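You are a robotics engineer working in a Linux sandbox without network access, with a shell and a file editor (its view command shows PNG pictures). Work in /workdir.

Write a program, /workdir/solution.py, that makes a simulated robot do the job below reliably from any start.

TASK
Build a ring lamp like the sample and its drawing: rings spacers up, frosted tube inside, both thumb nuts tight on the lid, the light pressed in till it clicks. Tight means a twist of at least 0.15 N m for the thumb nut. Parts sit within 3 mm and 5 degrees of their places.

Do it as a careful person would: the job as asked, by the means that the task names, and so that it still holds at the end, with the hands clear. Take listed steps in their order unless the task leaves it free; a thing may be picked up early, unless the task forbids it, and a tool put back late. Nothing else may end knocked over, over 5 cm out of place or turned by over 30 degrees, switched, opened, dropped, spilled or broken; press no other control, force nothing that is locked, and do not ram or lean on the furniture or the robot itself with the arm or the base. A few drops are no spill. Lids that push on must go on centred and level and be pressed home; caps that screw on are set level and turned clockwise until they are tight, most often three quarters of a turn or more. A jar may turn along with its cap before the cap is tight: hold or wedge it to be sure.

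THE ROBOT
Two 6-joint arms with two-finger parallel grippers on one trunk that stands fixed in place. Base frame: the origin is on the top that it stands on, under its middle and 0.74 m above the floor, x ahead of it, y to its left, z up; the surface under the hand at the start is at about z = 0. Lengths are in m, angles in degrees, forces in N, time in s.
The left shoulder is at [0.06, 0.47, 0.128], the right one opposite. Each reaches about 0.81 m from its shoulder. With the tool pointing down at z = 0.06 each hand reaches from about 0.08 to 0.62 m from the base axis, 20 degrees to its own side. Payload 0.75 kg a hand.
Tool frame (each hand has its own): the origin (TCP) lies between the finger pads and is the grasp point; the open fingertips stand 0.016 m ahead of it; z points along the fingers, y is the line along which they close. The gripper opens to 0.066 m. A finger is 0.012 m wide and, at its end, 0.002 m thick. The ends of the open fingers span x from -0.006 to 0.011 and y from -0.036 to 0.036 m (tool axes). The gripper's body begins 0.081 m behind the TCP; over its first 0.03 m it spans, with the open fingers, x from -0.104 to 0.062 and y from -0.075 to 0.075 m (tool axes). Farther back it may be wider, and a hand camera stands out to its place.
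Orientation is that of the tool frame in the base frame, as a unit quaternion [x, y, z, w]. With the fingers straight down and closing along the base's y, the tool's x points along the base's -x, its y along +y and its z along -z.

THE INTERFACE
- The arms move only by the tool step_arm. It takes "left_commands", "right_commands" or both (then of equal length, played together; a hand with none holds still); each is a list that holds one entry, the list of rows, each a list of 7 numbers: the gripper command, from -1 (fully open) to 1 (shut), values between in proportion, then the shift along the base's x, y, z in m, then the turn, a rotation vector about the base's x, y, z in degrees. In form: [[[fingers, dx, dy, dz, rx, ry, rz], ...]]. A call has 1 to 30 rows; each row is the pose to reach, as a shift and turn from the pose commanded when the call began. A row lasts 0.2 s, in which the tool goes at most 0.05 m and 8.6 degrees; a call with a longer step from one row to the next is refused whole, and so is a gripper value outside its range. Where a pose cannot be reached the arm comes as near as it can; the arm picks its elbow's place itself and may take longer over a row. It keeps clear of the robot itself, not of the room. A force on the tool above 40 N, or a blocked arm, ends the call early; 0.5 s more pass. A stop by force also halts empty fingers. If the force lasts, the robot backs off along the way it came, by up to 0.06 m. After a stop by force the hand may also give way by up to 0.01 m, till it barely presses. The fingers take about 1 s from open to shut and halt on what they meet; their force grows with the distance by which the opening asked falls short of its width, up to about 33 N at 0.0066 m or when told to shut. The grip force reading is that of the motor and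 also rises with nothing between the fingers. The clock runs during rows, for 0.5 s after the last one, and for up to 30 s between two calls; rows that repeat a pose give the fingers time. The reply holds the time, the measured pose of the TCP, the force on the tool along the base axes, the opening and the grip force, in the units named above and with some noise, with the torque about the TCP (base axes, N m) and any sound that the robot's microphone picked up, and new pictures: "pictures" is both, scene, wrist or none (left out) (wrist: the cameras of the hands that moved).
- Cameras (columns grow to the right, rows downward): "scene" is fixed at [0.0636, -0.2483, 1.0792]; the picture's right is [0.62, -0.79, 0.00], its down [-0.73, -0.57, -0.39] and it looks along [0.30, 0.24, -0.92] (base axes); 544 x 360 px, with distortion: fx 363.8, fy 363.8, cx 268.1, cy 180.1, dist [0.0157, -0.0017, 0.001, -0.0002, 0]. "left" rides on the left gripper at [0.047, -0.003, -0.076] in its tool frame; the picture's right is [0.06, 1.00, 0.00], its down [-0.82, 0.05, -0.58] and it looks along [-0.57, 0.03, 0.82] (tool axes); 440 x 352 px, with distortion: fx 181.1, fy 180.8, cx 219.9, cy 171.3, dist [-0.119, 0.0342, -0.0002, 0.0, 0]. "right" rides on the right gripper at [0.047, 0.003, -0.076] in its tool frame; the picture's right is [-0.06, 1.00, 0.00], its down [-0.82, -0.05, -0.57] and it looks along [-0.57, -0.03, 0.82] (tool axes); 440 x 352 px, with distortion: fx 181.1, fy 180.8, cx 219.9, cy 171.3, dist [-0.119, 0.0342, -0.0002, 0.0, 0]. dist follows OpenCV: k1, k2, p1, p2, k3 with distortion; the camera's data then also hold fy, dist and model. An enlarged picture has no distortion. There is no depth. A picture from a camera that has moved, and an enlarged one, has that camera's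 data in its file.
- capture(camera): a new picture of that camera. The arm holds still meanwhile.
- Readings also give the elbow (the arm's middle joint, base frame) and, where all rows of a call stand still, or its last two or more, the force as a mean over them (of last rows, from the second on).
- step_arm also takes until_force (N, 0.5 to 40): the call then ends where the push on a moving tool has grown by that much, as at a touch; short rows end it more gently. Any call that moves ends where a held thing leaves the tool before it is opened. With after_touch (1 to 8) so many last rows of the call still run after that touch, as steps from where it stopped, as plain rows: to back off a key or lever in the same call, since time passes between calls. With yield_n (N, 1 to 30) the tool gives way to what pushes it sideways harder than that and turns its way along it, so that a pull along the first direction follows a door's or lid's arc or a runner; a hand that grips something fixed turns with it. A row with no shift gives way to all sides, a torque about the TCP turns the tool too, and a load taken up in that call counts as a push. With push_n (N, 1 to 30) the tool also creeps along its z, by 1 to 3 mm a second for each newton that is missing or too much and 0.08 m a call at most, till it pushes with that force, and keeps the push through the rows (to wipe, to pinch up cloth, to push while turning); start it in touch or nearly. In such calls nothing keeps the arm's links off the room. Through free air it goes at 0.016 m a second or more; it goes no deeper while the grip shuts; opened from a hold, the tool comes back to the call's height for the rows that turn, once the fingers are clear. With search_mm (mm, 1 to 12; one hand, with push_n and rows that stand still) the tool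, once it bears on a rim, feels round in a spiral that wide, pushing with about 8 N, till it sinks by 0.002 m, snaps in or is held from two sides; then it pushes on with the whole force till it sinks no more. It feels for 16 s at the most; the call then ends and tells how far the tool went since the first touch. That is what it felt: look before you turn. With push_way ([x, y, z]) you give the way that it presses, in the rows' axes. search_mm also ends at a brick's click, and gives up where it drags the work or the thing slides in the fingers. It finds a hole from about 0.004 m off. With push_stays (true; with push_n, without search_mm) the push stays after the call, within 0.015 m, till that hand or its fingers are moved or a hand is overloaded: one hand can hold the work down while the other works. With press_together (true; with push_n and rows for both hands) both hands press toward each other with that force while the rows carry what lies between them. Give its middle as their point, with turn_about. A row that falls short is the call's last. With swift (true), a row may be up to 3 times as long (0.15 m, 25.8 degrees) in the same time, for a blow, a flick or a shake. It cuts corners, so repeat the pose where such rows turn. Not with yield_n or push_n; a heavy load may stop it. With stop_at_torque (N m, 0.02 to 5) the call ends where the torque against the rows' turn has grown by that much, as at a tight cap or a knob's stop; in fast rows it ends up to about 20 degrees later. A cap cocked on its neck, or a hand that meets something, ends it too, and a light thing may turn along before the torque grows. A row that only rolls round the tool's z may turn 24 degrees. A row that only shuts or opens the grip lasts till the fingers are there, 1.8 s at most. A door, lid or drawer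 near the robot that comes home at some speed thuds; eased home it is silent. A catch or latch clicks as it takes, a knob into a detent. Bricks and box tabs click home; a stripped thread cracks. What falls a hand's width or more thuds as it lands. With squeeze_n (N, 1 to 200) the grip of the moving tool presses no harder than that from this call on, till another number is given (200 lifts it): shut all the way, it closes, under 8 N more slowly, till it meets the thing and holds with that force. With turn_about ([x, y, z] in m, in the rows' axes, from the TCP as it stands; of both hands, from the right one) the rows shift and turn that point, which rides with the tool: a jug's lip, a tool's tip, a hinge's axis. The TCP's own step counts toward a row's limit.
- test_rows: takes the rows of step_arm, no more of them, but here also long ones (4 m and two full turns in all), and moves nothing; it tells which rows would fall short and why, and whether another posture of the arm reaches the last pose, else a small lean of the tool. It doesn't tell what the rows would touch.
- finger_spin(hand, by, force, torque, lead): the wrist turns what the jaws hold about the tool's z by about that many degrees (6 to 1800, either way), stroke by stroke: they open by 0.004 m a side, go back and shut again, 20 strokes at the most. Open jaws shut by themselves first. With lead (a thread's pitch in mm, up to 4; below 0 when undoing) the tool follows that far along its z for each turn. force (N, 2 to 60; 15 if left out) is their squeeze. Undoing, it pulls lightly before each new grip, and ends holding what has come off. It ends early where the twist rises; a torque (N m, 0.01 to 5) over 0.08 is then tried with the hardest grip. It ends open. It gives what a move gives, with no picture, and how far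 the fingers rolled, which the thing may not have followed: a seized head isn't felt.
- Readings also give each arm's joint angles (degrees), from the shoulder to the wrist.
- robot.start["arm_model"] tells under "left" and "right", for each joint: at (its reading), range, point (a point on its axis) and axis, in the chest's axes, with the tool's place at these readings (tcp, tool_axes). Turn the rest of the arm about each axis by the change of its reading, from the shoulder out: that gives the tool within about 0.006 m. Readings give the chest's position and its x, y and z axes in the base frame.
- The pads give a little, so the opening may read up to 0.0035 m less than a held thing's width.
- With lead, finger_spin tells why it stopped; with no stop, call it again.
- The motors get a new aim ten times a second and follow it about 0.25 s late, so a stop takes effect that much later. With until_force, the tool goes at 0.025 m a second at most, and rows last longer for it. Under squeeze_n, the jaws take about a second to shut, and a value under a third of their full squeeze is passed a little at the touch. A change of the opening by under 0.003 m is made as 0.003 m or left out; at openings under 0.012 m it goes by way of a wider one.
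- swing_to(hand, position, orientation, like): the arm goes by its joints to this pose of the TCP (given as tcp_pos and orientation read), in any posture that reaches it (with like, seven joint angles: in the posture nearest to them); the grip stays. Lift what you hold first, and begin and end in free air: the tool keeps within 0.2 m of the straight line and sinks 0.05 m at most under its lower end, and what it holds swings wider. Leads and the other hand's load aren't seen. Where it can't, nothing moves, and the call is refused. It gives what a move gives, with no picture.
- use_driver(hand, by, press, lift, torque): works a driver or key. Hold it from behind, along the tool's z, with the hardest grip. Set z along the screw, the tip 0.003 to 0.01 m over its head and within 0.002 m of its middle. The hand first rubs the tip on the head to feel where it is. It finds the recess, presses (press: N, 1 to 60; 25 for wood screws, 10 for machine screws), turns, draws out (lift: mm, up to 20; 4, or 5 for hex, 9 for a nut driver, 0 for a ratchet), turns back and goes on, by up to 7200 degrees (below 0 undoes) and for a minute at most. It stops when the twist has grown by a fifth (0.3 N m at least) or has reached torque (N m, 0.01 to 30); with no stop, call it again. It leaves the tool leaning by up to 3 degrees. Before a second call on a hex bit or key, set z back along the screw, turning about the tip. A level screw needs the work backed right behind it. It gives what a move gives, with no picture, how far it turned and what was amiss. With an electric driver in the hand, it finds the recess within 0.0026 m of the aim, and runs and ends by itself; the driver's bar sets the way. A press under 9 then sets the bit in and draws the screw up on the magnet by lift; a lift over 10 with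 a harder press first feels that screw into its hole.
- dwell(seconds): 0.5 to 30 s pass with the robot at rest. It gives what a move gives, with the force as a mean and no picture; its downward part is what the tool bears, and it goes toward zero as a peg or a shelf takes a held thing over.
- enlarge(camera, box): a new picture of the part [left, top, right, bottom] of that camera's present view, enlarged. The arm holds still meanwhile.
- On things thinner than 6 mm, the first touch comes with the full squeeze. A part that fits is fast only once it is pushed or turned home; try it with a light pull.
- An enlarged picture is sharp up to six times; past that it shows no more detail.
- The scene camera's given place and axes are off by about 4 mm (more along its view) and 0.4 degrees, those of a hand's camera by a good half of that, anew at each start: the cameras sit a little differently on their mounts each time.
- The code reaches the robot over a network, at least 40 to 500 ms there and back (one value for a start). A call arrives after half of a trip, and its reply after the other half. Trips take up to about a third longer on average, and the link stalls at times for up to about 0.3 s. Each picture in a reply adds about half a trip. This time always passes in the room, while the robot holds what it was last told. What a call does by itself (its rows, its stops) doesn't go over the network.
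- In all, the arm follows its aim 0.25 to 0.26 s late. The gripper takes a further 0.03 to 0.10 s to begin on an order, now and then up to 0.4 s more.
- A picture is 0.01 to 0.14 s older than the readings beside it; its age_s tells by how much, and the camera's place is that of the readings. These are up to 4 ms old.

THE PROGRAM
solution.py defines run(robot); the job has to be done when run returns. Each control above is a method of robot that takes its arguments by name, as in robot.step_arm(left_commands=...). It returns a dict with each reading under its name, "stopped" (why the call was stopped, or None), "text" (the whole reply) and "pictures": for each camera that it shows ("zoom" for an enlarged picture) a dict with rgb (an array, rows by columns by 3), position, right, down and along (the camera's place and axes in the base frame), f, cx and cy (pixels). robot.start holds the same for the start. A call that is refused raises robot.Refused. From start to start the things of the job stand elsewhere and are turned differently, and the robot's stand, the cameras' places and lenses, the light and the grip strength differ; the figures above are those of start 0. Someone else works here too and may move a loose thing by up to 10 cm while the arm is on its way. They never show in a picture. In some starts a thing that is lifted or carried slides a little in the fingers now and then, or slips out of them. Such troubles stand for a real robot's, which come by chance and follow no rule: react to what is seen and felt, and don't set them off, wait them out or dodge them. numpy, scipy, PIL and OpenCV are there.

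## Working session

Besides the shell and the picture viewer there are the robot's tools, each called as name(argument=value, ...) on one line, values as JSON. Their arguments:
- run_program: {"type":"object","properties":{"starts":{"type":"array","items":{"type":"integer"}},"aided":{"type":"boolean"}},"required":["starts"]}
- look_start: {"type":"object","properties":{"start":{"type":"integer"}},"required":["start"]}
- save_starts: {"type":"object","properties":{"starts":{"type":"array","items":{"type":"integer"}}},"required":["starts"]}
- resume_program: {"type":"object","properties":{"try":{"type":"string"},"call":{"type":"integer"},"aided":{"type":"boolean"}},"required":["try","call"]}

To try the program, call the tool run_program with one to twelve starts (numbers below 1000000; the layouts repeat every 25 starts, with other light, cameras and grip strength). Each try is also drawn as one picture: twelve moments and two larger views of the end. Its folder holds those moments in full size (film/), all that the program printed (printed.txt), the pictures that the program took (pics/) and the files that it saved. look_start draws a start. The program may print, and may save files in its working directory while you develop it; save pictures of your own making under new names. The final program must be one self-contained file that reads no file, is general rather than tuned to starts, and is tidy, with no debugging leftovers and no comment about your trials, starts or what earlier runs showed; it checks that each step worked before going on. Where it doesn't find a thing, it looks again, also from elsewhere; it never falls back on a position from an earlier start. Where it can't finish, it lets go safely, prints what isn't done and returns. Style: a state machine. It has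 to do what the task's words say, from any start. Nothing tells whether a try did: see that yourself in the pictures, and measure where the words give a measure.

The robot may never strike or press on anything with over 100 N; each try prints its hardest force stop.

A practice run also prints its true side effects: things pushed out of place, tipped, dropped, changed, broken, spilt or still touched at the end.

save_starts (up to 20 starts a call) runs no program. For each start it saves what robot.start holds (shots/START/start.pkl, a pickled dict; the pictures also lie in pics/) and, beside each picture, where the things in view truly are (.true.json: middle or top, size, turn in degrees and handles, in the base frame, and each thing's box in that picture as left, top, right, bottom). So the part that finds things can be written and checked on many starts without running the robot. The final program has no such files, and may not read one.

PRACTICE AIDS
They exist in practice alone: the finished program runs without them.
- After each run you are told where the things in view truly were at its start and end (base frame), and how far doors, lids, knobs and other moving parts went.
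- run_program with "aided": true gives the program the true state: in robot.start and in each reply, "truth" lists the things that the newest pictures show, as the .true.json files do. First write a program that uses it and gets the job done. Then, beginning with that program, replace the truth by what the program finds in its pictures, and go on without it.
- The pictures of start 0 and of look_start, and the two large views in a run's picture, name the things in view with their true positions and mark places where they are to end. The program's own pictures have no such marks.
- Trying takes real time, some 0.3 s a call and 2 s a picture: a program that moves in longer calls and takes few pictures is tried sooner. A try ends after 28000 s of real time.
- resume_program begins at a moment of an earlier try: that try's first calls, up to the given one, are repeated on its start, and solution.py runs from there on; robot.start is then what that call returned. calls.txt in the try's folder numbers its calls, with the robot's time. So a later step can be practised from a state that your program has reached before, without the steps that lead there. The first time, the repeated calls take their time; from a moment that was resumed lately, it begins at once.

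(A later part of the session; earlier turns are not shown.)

View /workdir/out/sc0.png

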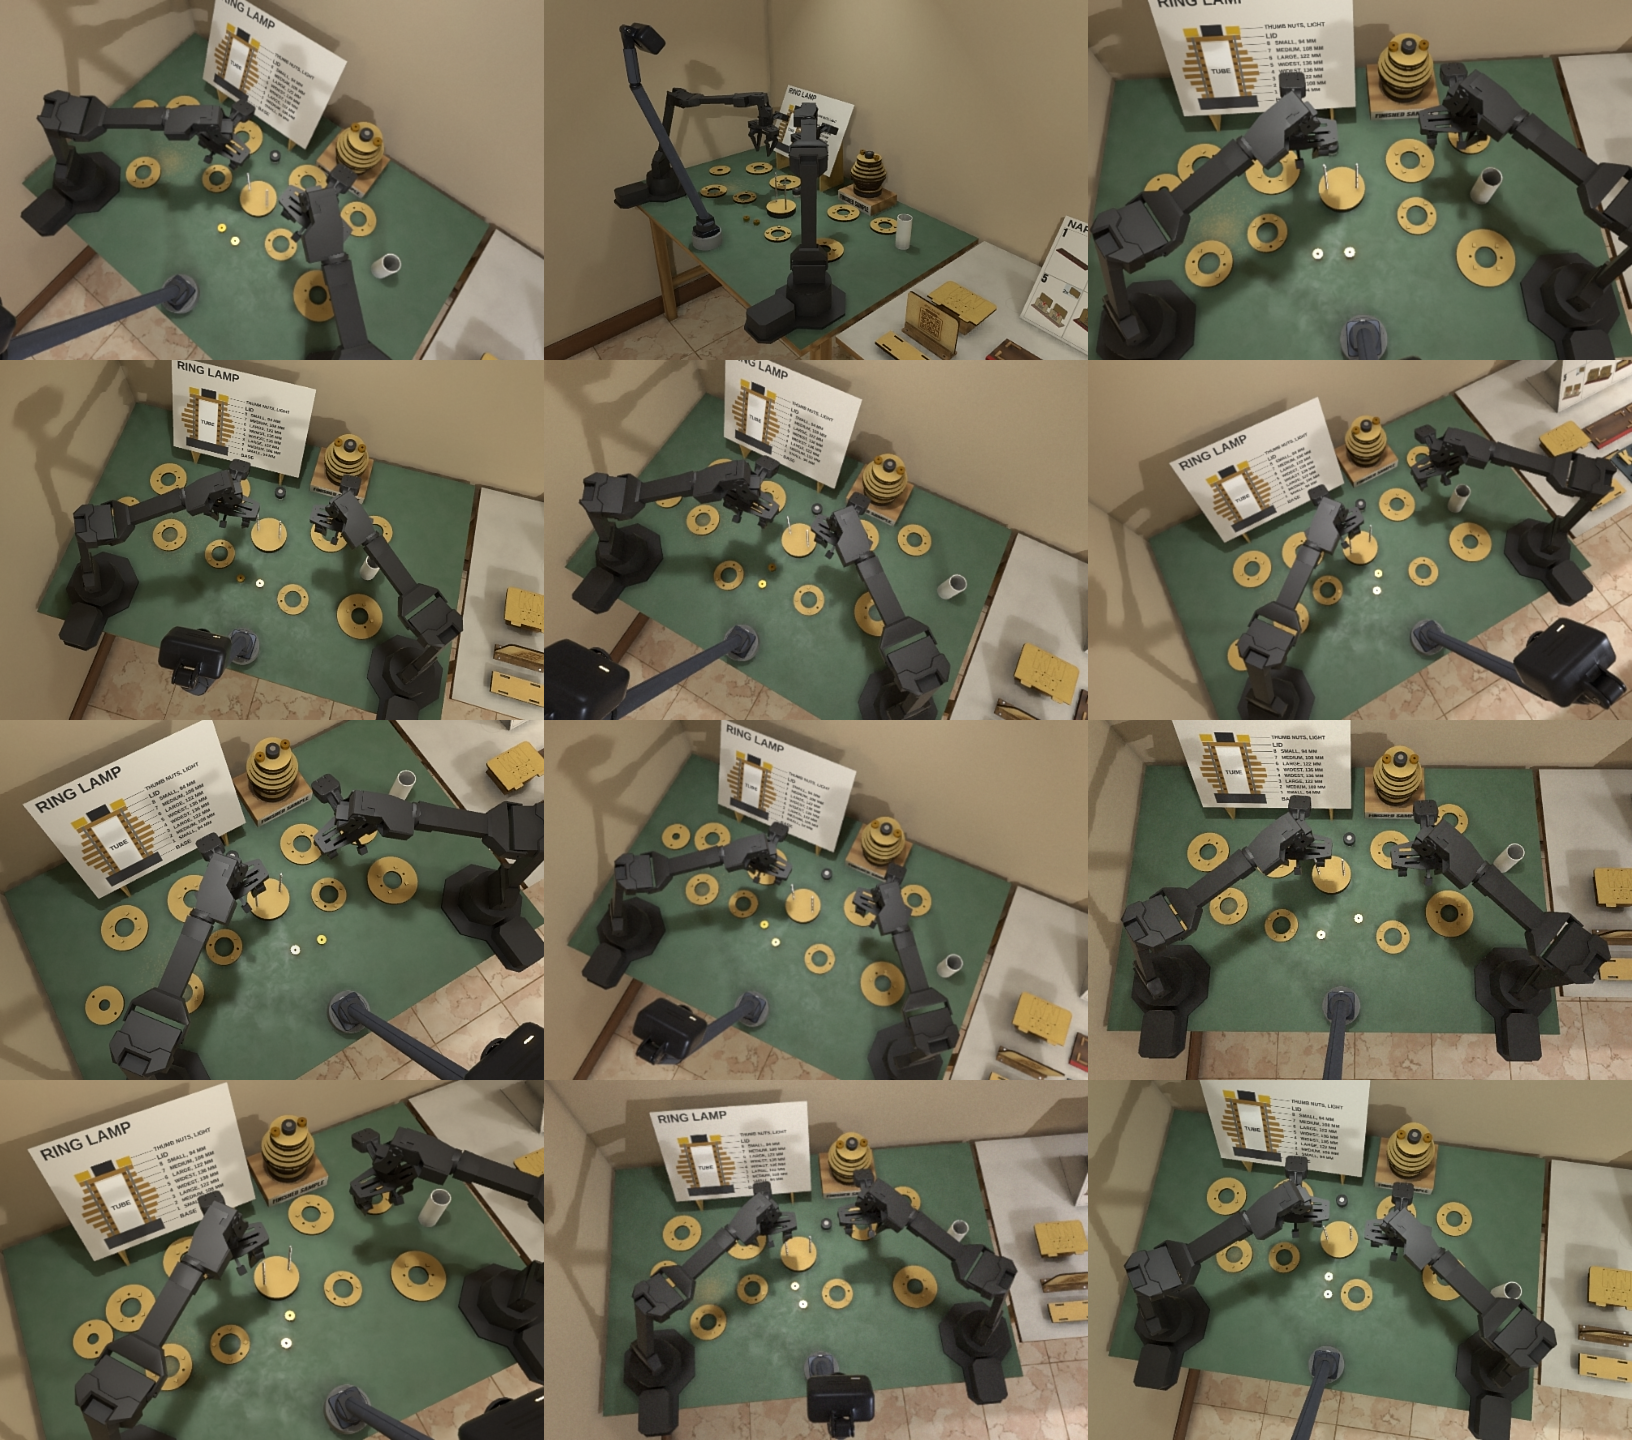

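View /workdir/out/sc12.png

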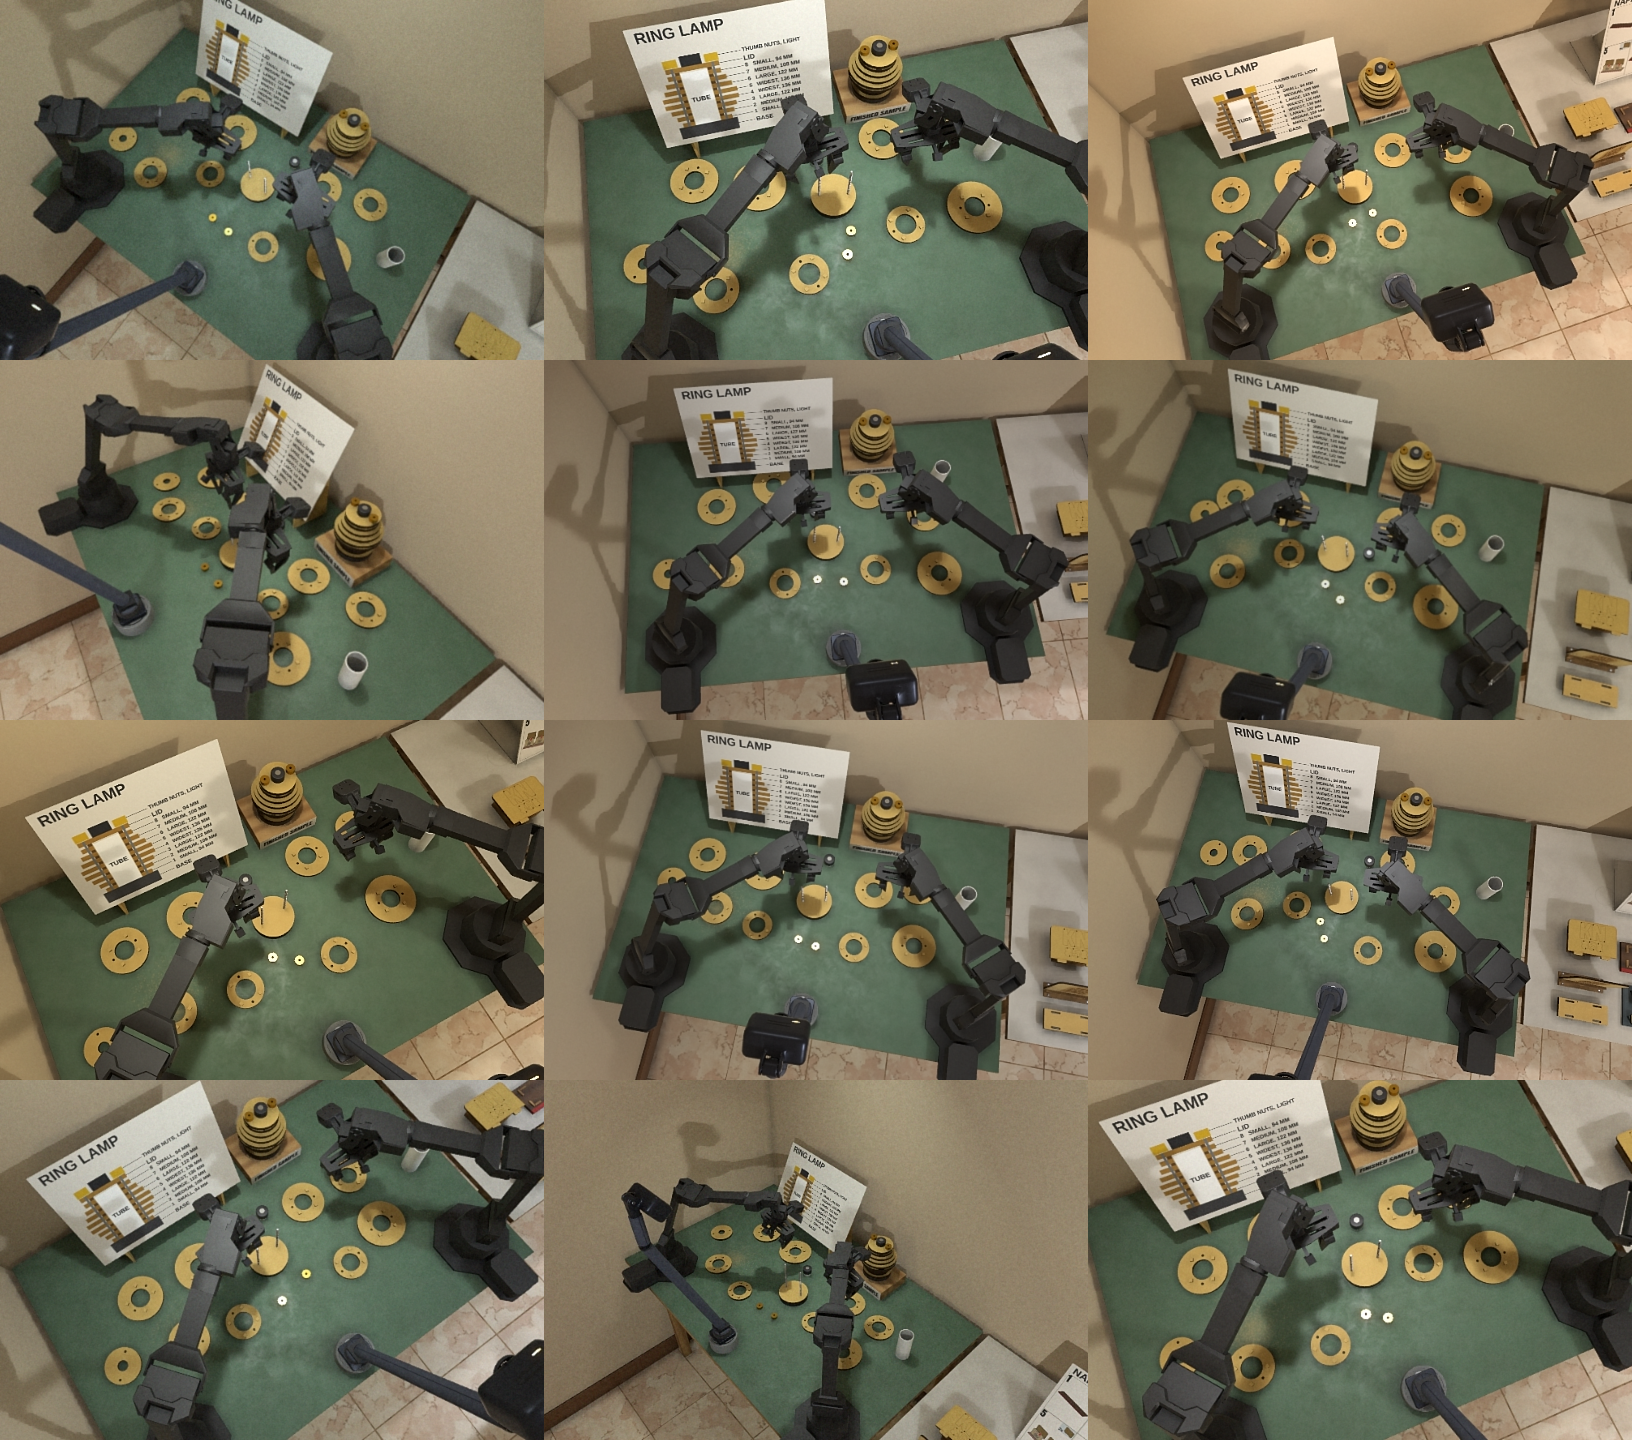

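```bash
cd /workdir; cat > dev/layouts.py <<'E'
import json, numpy as np
for s in range(25):
    T={}
    for c in ['scene','left','right']:
        for t in json.load(open(f'shots/{s}/pics/000_{c}.true.json'))['things']:
            T[(t['name'],tuple(t['centre']))]=t
    print(s,len(T),' | '.join(f"{t['name'].replace('lamp ','').replace(' ring','')[:5]} {t['centre'][0]*1000:.0f},{t['centre'][1]*1000:.0f},{t['yaw']:.0f}"+(f" T{t['tilt']}" if t['tilt'] else '') for t in T.values()))
    if s<3: print({t['name']:t['size'] for t in T.values()})
S=set()
for s in range(25):
    for t in json.load(open(f'shots/{s}/pics/000_scene.true.json'))['things']: S.add((t['name'],tuple(t['size']),tuple(t['foot_top_z'])))
for x in sorted(S): print(x)
E
python3 dev/layouts.py
```

```text
0 14 base 351,8,-94 | frost 405,-399,-106 | lid 359,513,-17 | small 284,-131,-70 | mediu 195,354,-135 | large 494,-78,-90 | wides 488,190,-8 | wides 235,-300,-71 | large 441,415,-61 | mediu 492,-267,-126 | small 325,156,-124 | thumb 212,36,-76 | thumb 207,-21,-113 | light 494,55,-75
{'lamp base': [0.112, 0.112, 0.156], 'frosted tube': [0.048, 0.048, 0.11], 'lamp lid': [0.093, 0.093, 0.009], 'small lamp ring': [0.093, 0.093, 0.014], 'medium lamp ring': [0.107, 0.107, 0.014], 'large lamp ring': [0.121, 0.121, 0.014], 'widest lamp ring': [0.135, 0.135, 0.014], 'thumb nut': [0.024, 0.024, 0.016], 'lamp light': [0.036, 0.036, 0.036]}
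1 14 base 322,8,-98 | frost 491,-448,-72 | lid 338,490,10 | small 211,-120,-87 | mediu 210,325,-112 | large 490,-160,-74 | wides 486,195,4 | wides 265,-298,-95 | large 486,394,-18 | mediu 539,-327,-114 | small 275,191,-179 | thumb 183,37,-62 | thumb 196,-10,-109 | light 446,68,-119
{'lamp base': [0.112, 0.112, 0.156], 'frosted tube': [0.048, 0.048, 0.11], 'lamp lid': [0.093, 0.093, 0.009], 'small lamp ring': [0.093, 0.093, 0.014], 'medium lamp ring': [0.107, 0.107, 0.014], 'large lamp ring': [0.121, 0.121, 0.014], 'widest lamp ring': [0.135, 0.135, 0.014], 'thumb nut': [0.024, 0.024, 0.016], 'lamp light': [0.036, 0.036, 0.036]}
2 14 base 355,26,-92 | frost 324,-315,-77 | lid 383,465,25 | small 278,-151,-86 | mediu 194,343,-99 | large 428,-151,-76 | wides 427,197,-13 | wides 165,-299,-97 | large 448,374,-47 | mediu 491,-314,-103 | small 259,210,-166 | thumb 197,91,-94 | thumb 196,17,-73 | light 473,46,-63
{'lamp base': [0.112, 0.112, 0.156], 'frosted tube': [0.048, 0.048, 0.11], 'lamp lid': [0.093, 0.093, 0.009], 'small lamp ring': [0.093, 0.093, 0.014], 'medium lamp ring': [0.107, 0.107, 0.014], 'large lamp ring': [0.121, 0.121, 0.014], 'widest lamp ring': [0.135, 0.135, 0.014], 'thumb nut': [0.024, 0.024, 0.016], 'lamp light': [0.036, 0.036, 0.036]}
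3 14 base 358,23,-96 | frost 329,-305,-79 | lid 318,496,-10 | small 180,-104,-64 | mediu 275,330,-130 | large 420,-163,-89 | wides 483,196,-24 | wides 185,-310,-142 | large 462,404,-64 | mediu 470,-301,-88 | small 258,155,-174 | thumb 197,68,-111 | thumb 198,6,-113 | light 509,28,-78
4 14 base 359,9,-99 | frost 431,-470,-87 | lid 296,487,5 | small 206,-110,-104 | mediu 275,330,-130 | large 467,-159,-64 | wides 442,185,-13 | wides 269,-311,-86 | large 453,368,-53 | mediu 542,-319,-83 | small 155,150,-174 | thumb 179,40,-90 | thumb 241,41,-102 | light 481,9,-108
5 14 base 345,33,-87 | frost 323,-328,-110 | lid 229,497,14 | small 179,-105,-37 | mediu 250,330,-127 | large 424,-157,-79 | wides 430,200,-20 | wides 188,-295,-84 | large 458,369,-43 | mediu 533,-331,-116 | small 276,190,-173 | thumb 197,57,-117 | thumb 242,25,-87 | light 477,-44,-89
6 14 base 351,23,-86 | frost 434,-452,-115 | lid 319,514,26 | small 284,-127,-48 | mediu 248,333,-100 | large 446,-142,-78 | wides 456,196,7 | wides 232,-299,-92 | large 475,388,-80 | mediu 411,-306,-94 | small 299,186,-128 | thumb 187,-42,-80 | thumb 198,32,-100 | light 500,50,-62
7 14 base 360,2,-98 | frost 361,-486,-116 | lid 406,506,4 | small 227,-118,-91 | mediu 275,330,-130 | large 438,-176,-94 | wides 442,174,10 | wides 239,-327,-126 | large 451,389,-30 | mediu 535,-319,-102 | small 287,183,-155 | thumb 252,88,-113 | thumb 215,29,-113 | light 490,-23,-99
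8 14 base 368,35,-92 | frost 410,-469,-96 | lid 236,474,-13 | small 189,-142,-75 | mediu 275,330,-130 | large 452,-139,-71 | wides 430,200,-20 | wides 259,-305,-95 | large 440,404,-41 | mediu 548,-320,-108 | small 220,175,-161 | thumb 192,61,-129 | thumb 240,-44,-79 | light 477,-15,-75
9 14 base 351,9,-82 | frost 345,-435,-96 | lid 394,473,-2 | small 260,-132,-63 | mediu 256,330,-127 | large 485,-155,-61 | wides 494,191,-10 | wides 213,-322,-114 | large 432,368,-9 | mediu 464,-335,-83 | small 246,180,-155 | thumb 191,58,-77 | thumb 249,21,-114 | light 477,47,-81
10 14 base 362,35,-89 | frost 370,-456,-89 | lid 334,455,4 | small 226,-73,-82 | mediu 173,325,-112 | large 456,-179,-96 | wides 433,204,-14 | wides 227,-316,-106 | large 472,403,-56 | mediu 520,-326,-77 | small 264,187,-165 | thumb 200,35,-58 | thumb 259,55,-89 | light 453,-61,-80
11 14 base 364,21,-84 | frost 269,-473,-90 | lid 221,475,0 | small 207,-55,-93 | mediu 275,330,-130 | large 474,-141,-76 | wides 475,189,-8 | wides 297,-310,-101 | large 456,393,-67 | mediu 484,-320,-103 | small 288,179,-156 | thumb 196,29,-55 | thumb 248,35,-63 | light 486,31,-126
12 14 base 356,5,-102 | frost 384,-453,-77 | lid 230,489,-43 | small 203,-124,-84 | mediu 190,328,-153 | large 472,-175,-80 | wides 476,179,9 | wides 290,-310,-86 | large 481,381,-34 | mediu 512,-331,-93 | small 300,160,-147 | thumb 177,-8,-106 | thumb 185,60,-90 | light 490,-51,-70
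13 14 base 356,27,-100 | frost 388,-390,-97 | lid 296,506,-41 | small 245,-129,-72 | mediu 196,349,-104 | large 489,-142,-81 | wides 430,201,-17 | wides 248,-310,-97 | large 483,360,-23 | mediu 516,-305,-118 | small 180,130,-157 | thumb 203,31,-120 | thumb 257,7,-120 | light 464,43,-102
14 14 base 349,24,-99 | frost 349,-474,-59 | lid 298,478,-4 | small 170,-39,-93 | mediu 233,328,-116 | large 437,-136,-86 | wides 436,198,-14 | wides 210,-322,-113 | large 451,410,-60 | mediu 380,-335,-87 | small 194,185,-157 | thumb 239,67,-82 | thumb 251,-4,-112 | light 477,-9,-77
15 14 base 335,30,-93 | frost 379,-432,-54 | lid 283,467,1 | small 332,-162,-91 | mediu 235,331,-114 | large 475,-142,-116 | wides 495,193,-7 | wides 275,-305,-100 | large 443,400,-62 | mediu 541,-314,-106 | small 305,187,-170 | thumb 230,45,-87 | thumb 237,-28,-66 | light 504,58,-113
16 14 base 326,19,-94 | frost 508,-357,-81 | lid 268,507,12 | small 229,-126,-55 | mediu 266,330,-128 | large 493,-132,-81 | wides 538,169,19 | wides 201,-321,-131 | large 478,356,-59 | mediu 395,-304,-77 | small 209,154,-173 | thumb 211,55,-105 | thumb 197,-24,-111 | light 426,43,-103
17 14 base 329,21,-93 | frost 445,-438,-117 | lid 364,469,6 | small 263,-135,-91 | mediu 199,337,-110 | large 470,-139,-68 | wides 450,210,-2 | wides 242,-312,-113 | large 445,392,-37 | mediu 494,-308,-54 | small 299,167,-167 | thumb 229,30,-87 | thumb 192,-26,-76 | light 352,-78,-61
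18 14 base 358,2,-81 | frost 366,-465,-86 | lid 256,513,4 | small 192,-103,-61 | mediu 255,329,-149 | large 476,-168,-76 | wides 462,189,-39 | wides 261,-307,-95 | large 457,382,-72 | mediu 491,-331,-112 | small 224,150,-177 | thumb 263,53,-98 | thumb 225,-4,-111 | light 479,22,-66
19 14 base 345,21,-79 | frost 420,-439,-107 | lid 339,492,29 | small 222,-126,-30 | mediu 275,330,-130 | large 422,-163,-81 | wides 428,206,-13 | wides 259,-310,-80 | large 451,401,-62 | mediu 452,-304,-89 | small 240,186,-157 | thumb 215,49,-120 | thumb 203,-8,-85 | light 494,-3,-101
20 14 base 328,31,-95 | frost 438,-445,-105 | lid 410,506,-19 | small 170,-87,-67 | mediu 218,336,-110 | large 484,-138,-88 | wides 486,201,-15 | wides 208,-307,-101 | large 437,382,-13 | mediu 378,-313,-113 | small 277,177,-162 | thumb 235,86,-67 | thumb 181,62,-89 | light 471,-40,-99
21 14 base 343,30,-79 | frost 339,-484,-75 | lid 318,505,-40 | small 200,-149,-78 | mediu 275,330,-130 | large 422,-151,-97 | wides 430,200,-20 | wides 240,-293,-92 | large 447,378,-54 | mediu 414,-310,-122 | small 234,186,-162 | thumb 219,70,-99 | thumb 242,-28,-60 | light 458,-31,-92
22 14 base 325,2,-80 | frost 435,-455,-68 | lid 324,491,-24 | small 295,-152,-54 | mediu 204,337,-108 | large 456,-173,-78 | wides 487,180,4 | wides 280,-315,-90 | large 476,359,-36 | mediu 455,-326,-103 | small 182,158,-177 | thumb 189,40,-95 | thumb 201,-33,-75 | light 442,53,-57
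23 14 base 320,11,-84 | frost 362,-396,-78 | lid 277,495,-8 | small 271,-127,-73 | mediu 192,348,-152 | large 428,-138,-103 | wides 484,188,0 | wides 222,-289,-94 | large 461,384,-18 | mediu 417,-291,-93 | small 171,159,-142 | thumb 178,9,-85 | thumb 206,54,-86 | light 429,-12,-77
24 14 base 364,4,-90 | frost 441,-438,-122 | lid 336,512,3 | small 155,-80,-35 | mediu 299,331,-109 | large 480,-165,-78 | wides 489,157,0 | wides 238,-309,-123 | large 489,362,-29 | mediu 428,-331,-87 | small 310,183,-163 | thumb 273,70,-55 | thumb 201,38,-95 | light 472,33,-93
('frosted tube', (0.048, 0.048, 0.11), (0.0, 0.11))
('lamp base', (0.112, 0.112, 0.156), (0.0, 0.156))
('lamp lid', (0.093, 0.093, 0.009), (0.0, 0.009))
('lamp light', (0.036, 0.036, 0.036), (0.0, 0.036))
('large lamp ring', (0.121, 0.121, 0.014), (0.0, 0.014))
('medium lamp ring', (0.107, 0.107, 0.014), (0.0, 0.014))
('small lamp ring', (0.093, 0.093, 0.014), (0.0, 0.014))
('thumb nut', (0.024, 0.024, 0.016), (0.0, 0.016))
('widest lamp ring', (0.135, 0.135, 0.014), (0.0, 0.014))
```

```bash
cd /workdir; cat > dev/common.py <<'E'
import numpy as np, cv2, pickle
from scipy.spatial.transform import Rotation as Rot
DOWN = np.diag([-1.0, 1.0, -1.0])
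def Rz(d): return Rot.from_euler('z', d, degrees=True).as_matrix()
def Ry(d): return Rot.from_euler('y', d, degrees=True).as_matrix()
def Rx(d): return Rot.from_euler('x', d, degrees=True).as_matrix()
class Bot:
    def __init__(s, robot):
        s.r = robot; s.last = robot.start; s.log = []
        s.cmd = {h: [np.array(robot.start[h+'_tcp_pos']), Rot.from_quat(robot.start[h+'_orientation']).as_matrix()] for h in ('left','right')}
        s.grip = {'left': -1, 'right': -1}
    def pos(s,h): return np.array(s.last[h+'_tcp_pos'])
    def rot(s,h): return Rot.from_quat(s.last[h+'_orientation']).as_matrix()
    def move(s, h, p=None, R=None, grip=None, step=0.04, hold=0, **kw):
        p0,R0 = s.cmd[h]
        p = p0 if p is None else np.array(p,float); R = R0 if R is None else R
        if grip is not None: s.grip[h]=grip
        rv = Rot.from_matrix(R@R0.T).as_rotvec(degrees=True); d = p-p0
        n = max(1,int(np.ceil(max(np.linalg.norm(d)/step, np.linalg.norm(rv)/8))))
        rows=[[s.grip[h],*(d*i/n),*(rv*i/n)] for i in range(1,n+1)]
        rows+= [rows[-1]]*hold
        s.last = s.r.step_arm(**{h+'_commands':[[list(map(float,r)) for r in rows]]}, **kw)
        s.cmd[h]=[p,R]
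        return s.last
    def save(s,name,obj):
        pickle.dump(obj,open(name+'.pkl','wb'))
E
cat dev/common.py > solution.py; cat >> solution.py <<'E'
def run(robot):
    b=Bot(robot)
    T=robot.start['truth']; print(T)
    r=robot.enlarge(camera='scene',box=[40,10,280,130]); print(r['text']); print({k:(v if k!='rgb' else v.shape) for k,v in r['pictures']['zoom'].items()})
    r=robot.enlarge(camera='scene',box=[260,20,380,130])
    def at(h,p,R=DOWN):
        r=b.move(h,p,R,pictures='wrist'); print(r['text']); print('cmd',p)
    at('left',[0.25,0.21,0.22]); at('left',[0.259,0.21,0.12]);  at('left',[0.259,0.21,0.06])
    r=robot.enlarge(camera='left',box=[110,0,330,176]); print({k:(v if k!='rgb' else v.shape) for k,v in r['pictures']['zoom'].items()})
    at('left',[0.259,0.21,0.15]); at('left',[0.383,0.465,0.15]); at('left',[0.383,0.465,0.06]); at('left',[0.3,0.3,0.2])
    at('right',[0.355,0.026,0.25]); at('right',[0.32,0.026,0.19]);
    at('right',[0.32,0.026,0.25]);at('right',[0.196,0.017,0.25]);at('right',[0.196,0.017,0.06]);at('right',[0.196,0.017,0.25])
    at('right',[0.47,0.046,0.25]);at('right',[0.47,0.046,0.08]);at('right',[0.47,0.046,0.25])
    at('right',[0.324,-0.315,0.25]);at('right',[0.324,-0.315,0.16]);at('right',[0.324,-0.315,0.25])
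    at('right',[0.5,-0.13,0.28]);
    r=robot.enlarge(camera='right',box=[140,120,300,280])
    r=robot.enlarge(camera='scene',box=[40,10,280,130])
E
```

```text
(no output)
```

run_program(starts=[2], aided=true)

```text
start 2: the program ran to its end; ended at 38 s after 25 calls; force stops 0; side effects: none; picture: runs/004_start2/film.png
truly, at the start (base frame, m): lamp base middle [0.355, 0.026, 0.078], turned -92.0 degrees; frosted tube middle [0.324, -0.315, 0.055], turned -77.0 degrees; lamp lid middle [0.383, 0.465, 0.005], turned 25.0 degrees; small lamp ring middle [0.278, -0.151, 0.007], turned -86.0 degrees; medium lamp ring middle [0.194, 0.343, 0.007], turned -99.0 degrees; large lamp ring middle [0.428, -0.151, 0.007], turned -76.0 degrees; widest lamp ring middle [0.427, 0.197, 0.007], turned -13.0 degrees; widest lamp ring middle [0.165, -0.299, 0.007], turned -97.0 degrees; large lamp ring middle [0.448, 0.374, 0.007], turned -47.0 degrees; medium lamp ring middle [0.491, -0.314, 0.007], turned -103.0 degrees; small lamp ring middle [0.259, 0.21, 0.007], turned -166.0 degrees; thumb nut middle [0.197, 0.091, 0.008], turned -94.0 degrees; thumb nut middle [0.196, 0.017, 0.008], turned -73.0 degrees; lamp light middle [0.473, 0.046, 0.018], turned -63.0 degrees
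truly, at the end (base frame, m): lamp base middle [0.355, 0.026, 0.078], turned -92.0 degrees; frosted tube middle [0.324, -0.315, 0.055], turned -77.0 degrees; lamp lid middle [0.383, 0.465, 0.005], turned 25.0 degrees; small lamp ring middle [0.278, -0.151, 0.007], turned -86.0 degrees; medium lamp ring middle [0.194, 0.343, 0.007], turned -99.0 degrees; large lamp ring middle [0.428, -0.151, 0.007], turned -76.0 degrees; widest lamp ring middle [0.427, 0.197, 0.007], turned -13.0 degrees; widest lamp ring middle [0.165, -0.299, 0.007], turned -97.0 degrees; large lamp ring middle [0.448, 0.374, 0.007], turned -47.0 degrees; medium lamp ring middle [0.491, -0.314, 0.007], turned -103.0 degrees; small lamp ring middle [0.259, 0.21, 0.007], turned -166.0 degrees; thumb nut middle [0.197, 0.091, 0.008], turned -94.0 degrees; thumb nut middle [0.196, 0.017, 0.008], turned -73.0 degrees; lamp light middle [0.473, 0.046, 0.018], turned -63.0 degrees
 [0.0, 1.0, 0.0], [0.0, 0.0, 1.0]]
cmd [0.324, -0.315, 0.25]
time: 33.3
left_tcp_pos: [0.2986, 0.3023, 0.2026]
left_orientation: [0.0, 1.0, -0.003, -0.003]
left_wrist_force: [1.5, -0.3, -0.5]
left_moment: [0.01, 0.02, -0.05]
left_gripper_width: 0.066
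left_grip_force: 0.0
left_joint angles: [34.8, -12.4, 0.0, 108.5, 0.5, 84.1, 34.7]
left_elbow: [0.055, 0.4739, 0.434]
right_tcp_pos: [0.2015, -0.4005, 0.1576]
right_orientation: [0.0, 1.0, 0.003, 0.004]
right_wrist_force: [0.6, 0.6, 1.6]
right_moment: [-0.05, -0.01, -0.06]
right_gripper_width: 0.066
right_grip_force: 0.0
right_joint angles: [25.9, -38.8, 0.0, 136.8, 0.2, 81.4, 25.8]
right_elbow: [-0.067, -0.5319, 0.3989]
right joints allow a turn about the tool's z of: [150.0, -200.0]
chest position: [0.0003, -0.0001, 0.1279]
chest axes: [[1.0, 0.0, 0.0], [0.0, 1.0, 0.0], [0.0, 0.0, 1.0]]
cmd [0.324, -0.315, 0.16]
time: 34.8
left_tcp_pos: [0.2986, 0.3022, 0.2027]
left_orientation: [0.0, 1.0, -0.003, -0.003]
left_wrist_force: [0.7, 0.2, -0.9]
left_moment: [-0.03, 0.02, -0.06]
left_gripper_width: 0.066
left_grip_force: 0.1
left_joint angles: [34.8, -12.5, 0.0, 108.5, 0.5, 84.1, 34.7]
left_elbow: [0.055, 0.4739, 0.434]
right_tcp_pos: [0.1996, -0.4013, 0.2408]
right_orientation: [-0.001, 1.0, 0.002, -0.001]
right_wrist_force: [-2.8, -1.0, -3.3]
right_moment: [0.0, -0.04, -0.03]
right_gripper_width: 0.066
right_grip_force: 0.0
right_joint angles: [26.0, -38.8, 0.0, 120.9, 0.2, 98.0, 25.9]
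right_elbow: [-0.067, -0.5319, 0.3989]
right joints allow a turn about the tool's z of: [150.0, -200.0]
chest position: [0.0003, -0.0001, 0.1279]
chest axes: [[1.0, 0.0, 0.0], [0.0, 1.0, 0.0], [0.0, 0.0, 1.0]]
cmd [0.324, -0.315, 0.25]
time: 37.0
left_tcp_pos: [0.2986, 0.3022, 0.2029]
left_orientation: [0.0, 1.0, -0.003, -0.003]
left_wrist_force: [1.2, 0.0, -0.8]
left_moment: [-0.01, 0.01, -0.06]
left_gripper_width: 0.066
left_grip_force: 0.1
left_joint angles: [34.8, -12.5, 0.0, 108.4, 0.5, 84.1, 34.7]
left_elbow: [0.055, 0.4739, 0.434]
right_tcp_pos: [0.3771, -0.2176, 0.2694]
right_orientation: [-0.001, 1.0, -0.002, -0.003]
right_wrist_force: [-4.1, -4.0, -4.9]
right_moment: [0.04, -0.07, 0.06]
right_gripper_width: 0.066
right_grip_force: 0.1
right_joint angles: [38.5, 10.3, 0.0, 68.9, 0.1, 101.3, 38.3]
right_elbow: [0.1481, -0.4, 0.413]
right joints allow a turn about the tool's z of: [130.0, -210.0]
chest position: [0.0003, -0.0001, 0.1279]
chest axes: [[1.0, 0.0, 0.0], [0.0, 1.0, 0.0], [0.0, 0.0, 1.0]]
cmd [0.5, -0.13, 0.28]
```

```bash
cd /workdir/runs/004_start2; ls . pics film; cat calls.txt | cut -c1-200; grep -v -E "moment|grip|elbow|chest|joint" printed.txt | cut -c1-250 | grep -v -E "^left_(ori|wrist)|^right_ori" | tail -n +2 | head -120
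```

```text
.:
calls.txt
film
film.png
pics
printed.txt
solution.py

film:
00_0s.png
01_5s.png
02_5s.png
03_11s.png
04_16s.png
05_16s.png
06_23s.png
07_23s.png
08_29s.png
09_35s.png
10_35s.png
11_38s.png

pics:
000_left.json
000_left.png
000_right.json
000_right.png
000_scene.json
000_scene.png
001_zoom.json
001_zoom.png
002_zoom.json
002_zoom.png
003_left.json
003_left.png
004_left.json
004_left.png
005_left.json
005_left.png
006_zoom.json
006_zoom.png
008_left.json
008_left.png
009_left.json
009_left.png
010_left.json
010_left.png
012_left.json
012_left.png
013_right.json
013_right.png
014_right.json
014_right.png
016_right.json
016_right.png
017_right.json
017_right.png
018_right.json
018_right.png
019_right.json
019_right.png
021_right.json
021_right.png
022_right.json
022_right.png
023_right.json
023_right.png
025_right.json
025_right.png
026_right.json
026_right.png
027_right.json
027_right.png
029_right.json
029_right.png
030_zoom.json
030_zoom.png
031_zoom.json
031_zoom.png
1 0.1 s enlarge
2 0.5 s enlarge
3 2.2 s step_arm
4 3.6 s step_arm
5 4.9 s step_arm
6 5.3 s enlarge
7 6.7 s step_arm
8 9.2 s step_arm
9 10.7 s step_arm
10 12.8 s step_arm
11 14.9 s step_arm
12 16.3 s step_arm
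13 17.6 s step_arm
14 19.3 s step_arm
15 21.1 s step_arm
16 23.0 s step_arm
17 24.8 s step_arm
18 26.7 s step_arm
19 28.7 s step_arm
20 31.8 s step_arm
21 33.3 s step_arm
22 34.8 s step_arm
23 37.0 s step_arm
24 37.4 s enlarge
25 37.7 s enlarge
2.27 times; it has an f, cx and cy of its own
{'position': array([-0.1005,  0.03  ,  1.1027]), 'right': array([-0.0655, -0.9978,  0.    ]), 'down': array([-0.9117,  0.0599, -0.4064]), 'along': array([ 0.4056, -0.0266, -0.9137]), 'f': 1089.4, 'cx': 516.9, 'cy': 412.3, 'age_s': 0.03, 'rgb': (358, 
time: 2.2
left_tcp_pos: [0.2524, 0.2093, 0.2234]
right_tcp_pos: [0.3619, -0.207, 0.2183]
right_wrist_force: [-0.7, 0.0, -0.5]
cmd [0.25, 0.21, 0.22]
time: 3.6
left_tcp_pos: [0.2559, 0.2104, 0.1288]
right_tcp_pos: [0.3619, -0.2069, 0.2183]
right_wrist_force: [0.8, -0.3, 0.5]
cmd [0.259, 0.21, 0.12]
time: 4.9
left_tcp_pos: [0.2561, 0.2103, 0.0691]
right_tcp_pos: [0.362, -0.2069, 0.2183]
right_wrist_force: [0.2, -0.6, 0.3]
cmd [0.259, 0.21, 0.06]
{'position': array([0.2091, 0.208 , 0.1436]), 'right': array([-0.0666,  0.9976, -0.018 ]), 'down': array([0.8108, 0.0647, 0.5817]), 'along': array([ 0.5814,  0.0242, -0.8132]), 'f': 324.1, 'cx': 219.7, 'cy': 341.9, 'age_s': 0.048, 'rgb': (351, 440, 3
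time: 6.7
left_tcp_pos: [0.2558, 0.2127, 0.1467]
right_tcp_pos: [0.362, -0.2069, 0.2183]
right_wrist_force: [1.0, 0.9, -0.1]
cmd [0.259, 0.21, 0.15]
time: 9.2
left_tcp_pos: [0.3781, 0.4647, 0.1531]
right_tcp_pos: [0.362, -0.2069, 0.2183]
right_wrist_force: [-0.1, -0.8, 0.4]
cmd [0.383, 0.465, 0.15]
time: 10.7
left_tcp_pos: [0.3808, 0.465, 0.0687]
right_tcp_pos: [0.362, -0.2069, 0.2183]
right_wrist_force: [0.1, 0.8, 0.3]
cmd [0.383, 0.465, 0.06]
time: 12.8
left_tcp_pos: [0.2977, 0.3032, 0.1988]
right_tcp_pos: [0.362, -0.2069, 0.2184]
right_wrist_force: [0.6, 1.4, 0.4]
cmd [0.3, 0.3, 0.2]
time: 14.9
left_tcp_pos: [0.2978, 0.3033, 0.1999]
right_tcp_pos: [0.358, -0.0453, 0.2407]
right_wrist_force: [-1.4, -2.5, 0.6]
right hand out of reach, approached as far as the arm can: row 5 (row 5: the arm is stretched; short by 0.033 m and 0.0 degrees)
cmd [0.355, 0.026, 0.25]
time: 16.3
left_tcp_pos: [0.2979, 0.3032, 0.2003]
right_tcp_pos: [0.3231, -0.0454, 0.17]
right_wrist_force: [6.4, 10.2, 1.4]
cmd [0.32, 0.026, 0.19]
time: 17.6
left_tcp_pos: [0.2982, 0.3028, 0.2006]
right_tcp_pos: [0.322, -0.0465, 0.2386]
right_wrist_force: [-6.3, -9.7, -4.9]
cmd [0.32, 0.026, 0.25]
time: 19.3
left_tcp_pos: [0.2983, 0.3027, 0.2009]
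right_tcp_pos: [0.1987, -0.0508, 0.2341]
right_wrist_force: [2.5, 10.1, 3.1]
cmd [0.196, 0.017, 0.25]
time: 21.1
left_tcp_pos: [0.2981, 0.3028, 0.2013]
right_tcp_pos: [0.1987, -0.0555, 0.057]
right_wrist_force: [0.5, 1.1, 2.0]
cmd [0.196, 0.017, 0.06]
time: 23.0
left_tcp_pos: [0.2982, 0.3027, 0.2016]
right_tcp_pos: [0.1968, -0.0542, 0.2323]
right_wrist_force: [0.6, -1.2, -3.9]
cmd [0.196, 0.017, 0.25]
time: 24.8
left_tcp_pos: [0.2982, 0.3026, 0.2018]
right_tcp_pos: [0.3471, -0.039, 0.2412]
right_wrist_force: [-3.1, -4.7, -1.4]
right hand out of reach, approached as far as the arm can: row 4 (row 4: the arm is stretched; short by 0.007 m and 0.0 degrees)
cmd [0.47, 0.046, 0.25]
time: 26.7
left_tcp_pos: [0.2982, 0.3024, 0.2022]
right_tcp_pos: [0.3489, -0.0388, 0.0796]
right_wrist_force: [0.5, 1.8, 10.3]
cmd [0.47, 0.046, 0.08]
time: 28.7
left_tcp_pos: [0.2982, 0.3023, 0.2024]
right_tcp_pos: [0.3482, -0.0375, 0.2392]
right_wrist_force: [-3.8, -5.3, -1.9]
cmd [0.47, 0.046, 0.25]
time: 31.8
left_tcp_pos: [0.2982, 0.3022, 0.2027]
right_tcp_pos: [0.2038, -0.3978, 0.246]
right_wrist_force: [2.6, 1.2, 1.8]
cmd [0.324, -0.315, 0.25]
time: 33.3
left_tcp_pos: [0.2986, 0.3023, 0.2026]
right_tcp_pos: [0.2015, -0.4005, 0.1576]
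right_wrist_force: [0.6, 0.6, 1.6]
cmd [0.324, -0.315, 0.16]
time: 34.8
left_tcp_pos: [0.2986, 0.3022, 0.2027]
right_tcp_pos: [0.1996, -0.4013, 0.2408]
right_wrist_force: [-2.8, -1.0, -3.3]
cmd [0.324, -0.315, 0.25]
time: 37.0
left_tcp_pos: [0.2986, 0.3022, 0.2029]
right_tcp_pos: [0.3771, -0.2176, 0.2694]
right_wrist_force: [-4.1, -4.0, -4.9]
cmd [0.5, -0.13, 0.28]
```

```bash
cd /workdir; cat > dev/mont.py <<'E'
import sys, cv2, numpy as np, os
# usage: mont.py out cols scale files...
out=sys.argv[1]; cols=int(sys.argv[2]); sc=float(sys.argv[3]); fs=sys.argv[4:]
ims=[]
for f in fs:
    im=cv2.imread(f); im=cv2.resize(im,None,fx=sc,fy=sc,interpolation=cv2.INTER_CUBIC if sc>1 else cv2.INTER_AREA)
    cv2.putText(im,os.path.basename(f)[:-4],(3,12),0,0.45,(0,255,255),1); ims.append(im)
H=max(i.shape[0] for i in ims); W=max(i.shape[1] for i in ims)
rows=(len(ims)+cols-1)//cols
m=np.zeros((rows*H,cols*W,3),np.uint8)
for k,i in enumerate(ims): m[k//cols*H:k//cols*H+i.shape[0],k%cols*W:k%cols*W+i.shape[1]]=i
cv2.imwrite(out,m)
E
cd runs/004_start2/pics; python3 ../../../dev/mont.py /workdir/out/m.png 3 1 001_zoom.png 002_zoom.png 030_zoom.png 004_left.png 005_left.png 006_zoom.png 009_left.png 010_left.png 022_right.png 013_right.png 014_right.png 018_right.png
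```

```text
(no output)
```

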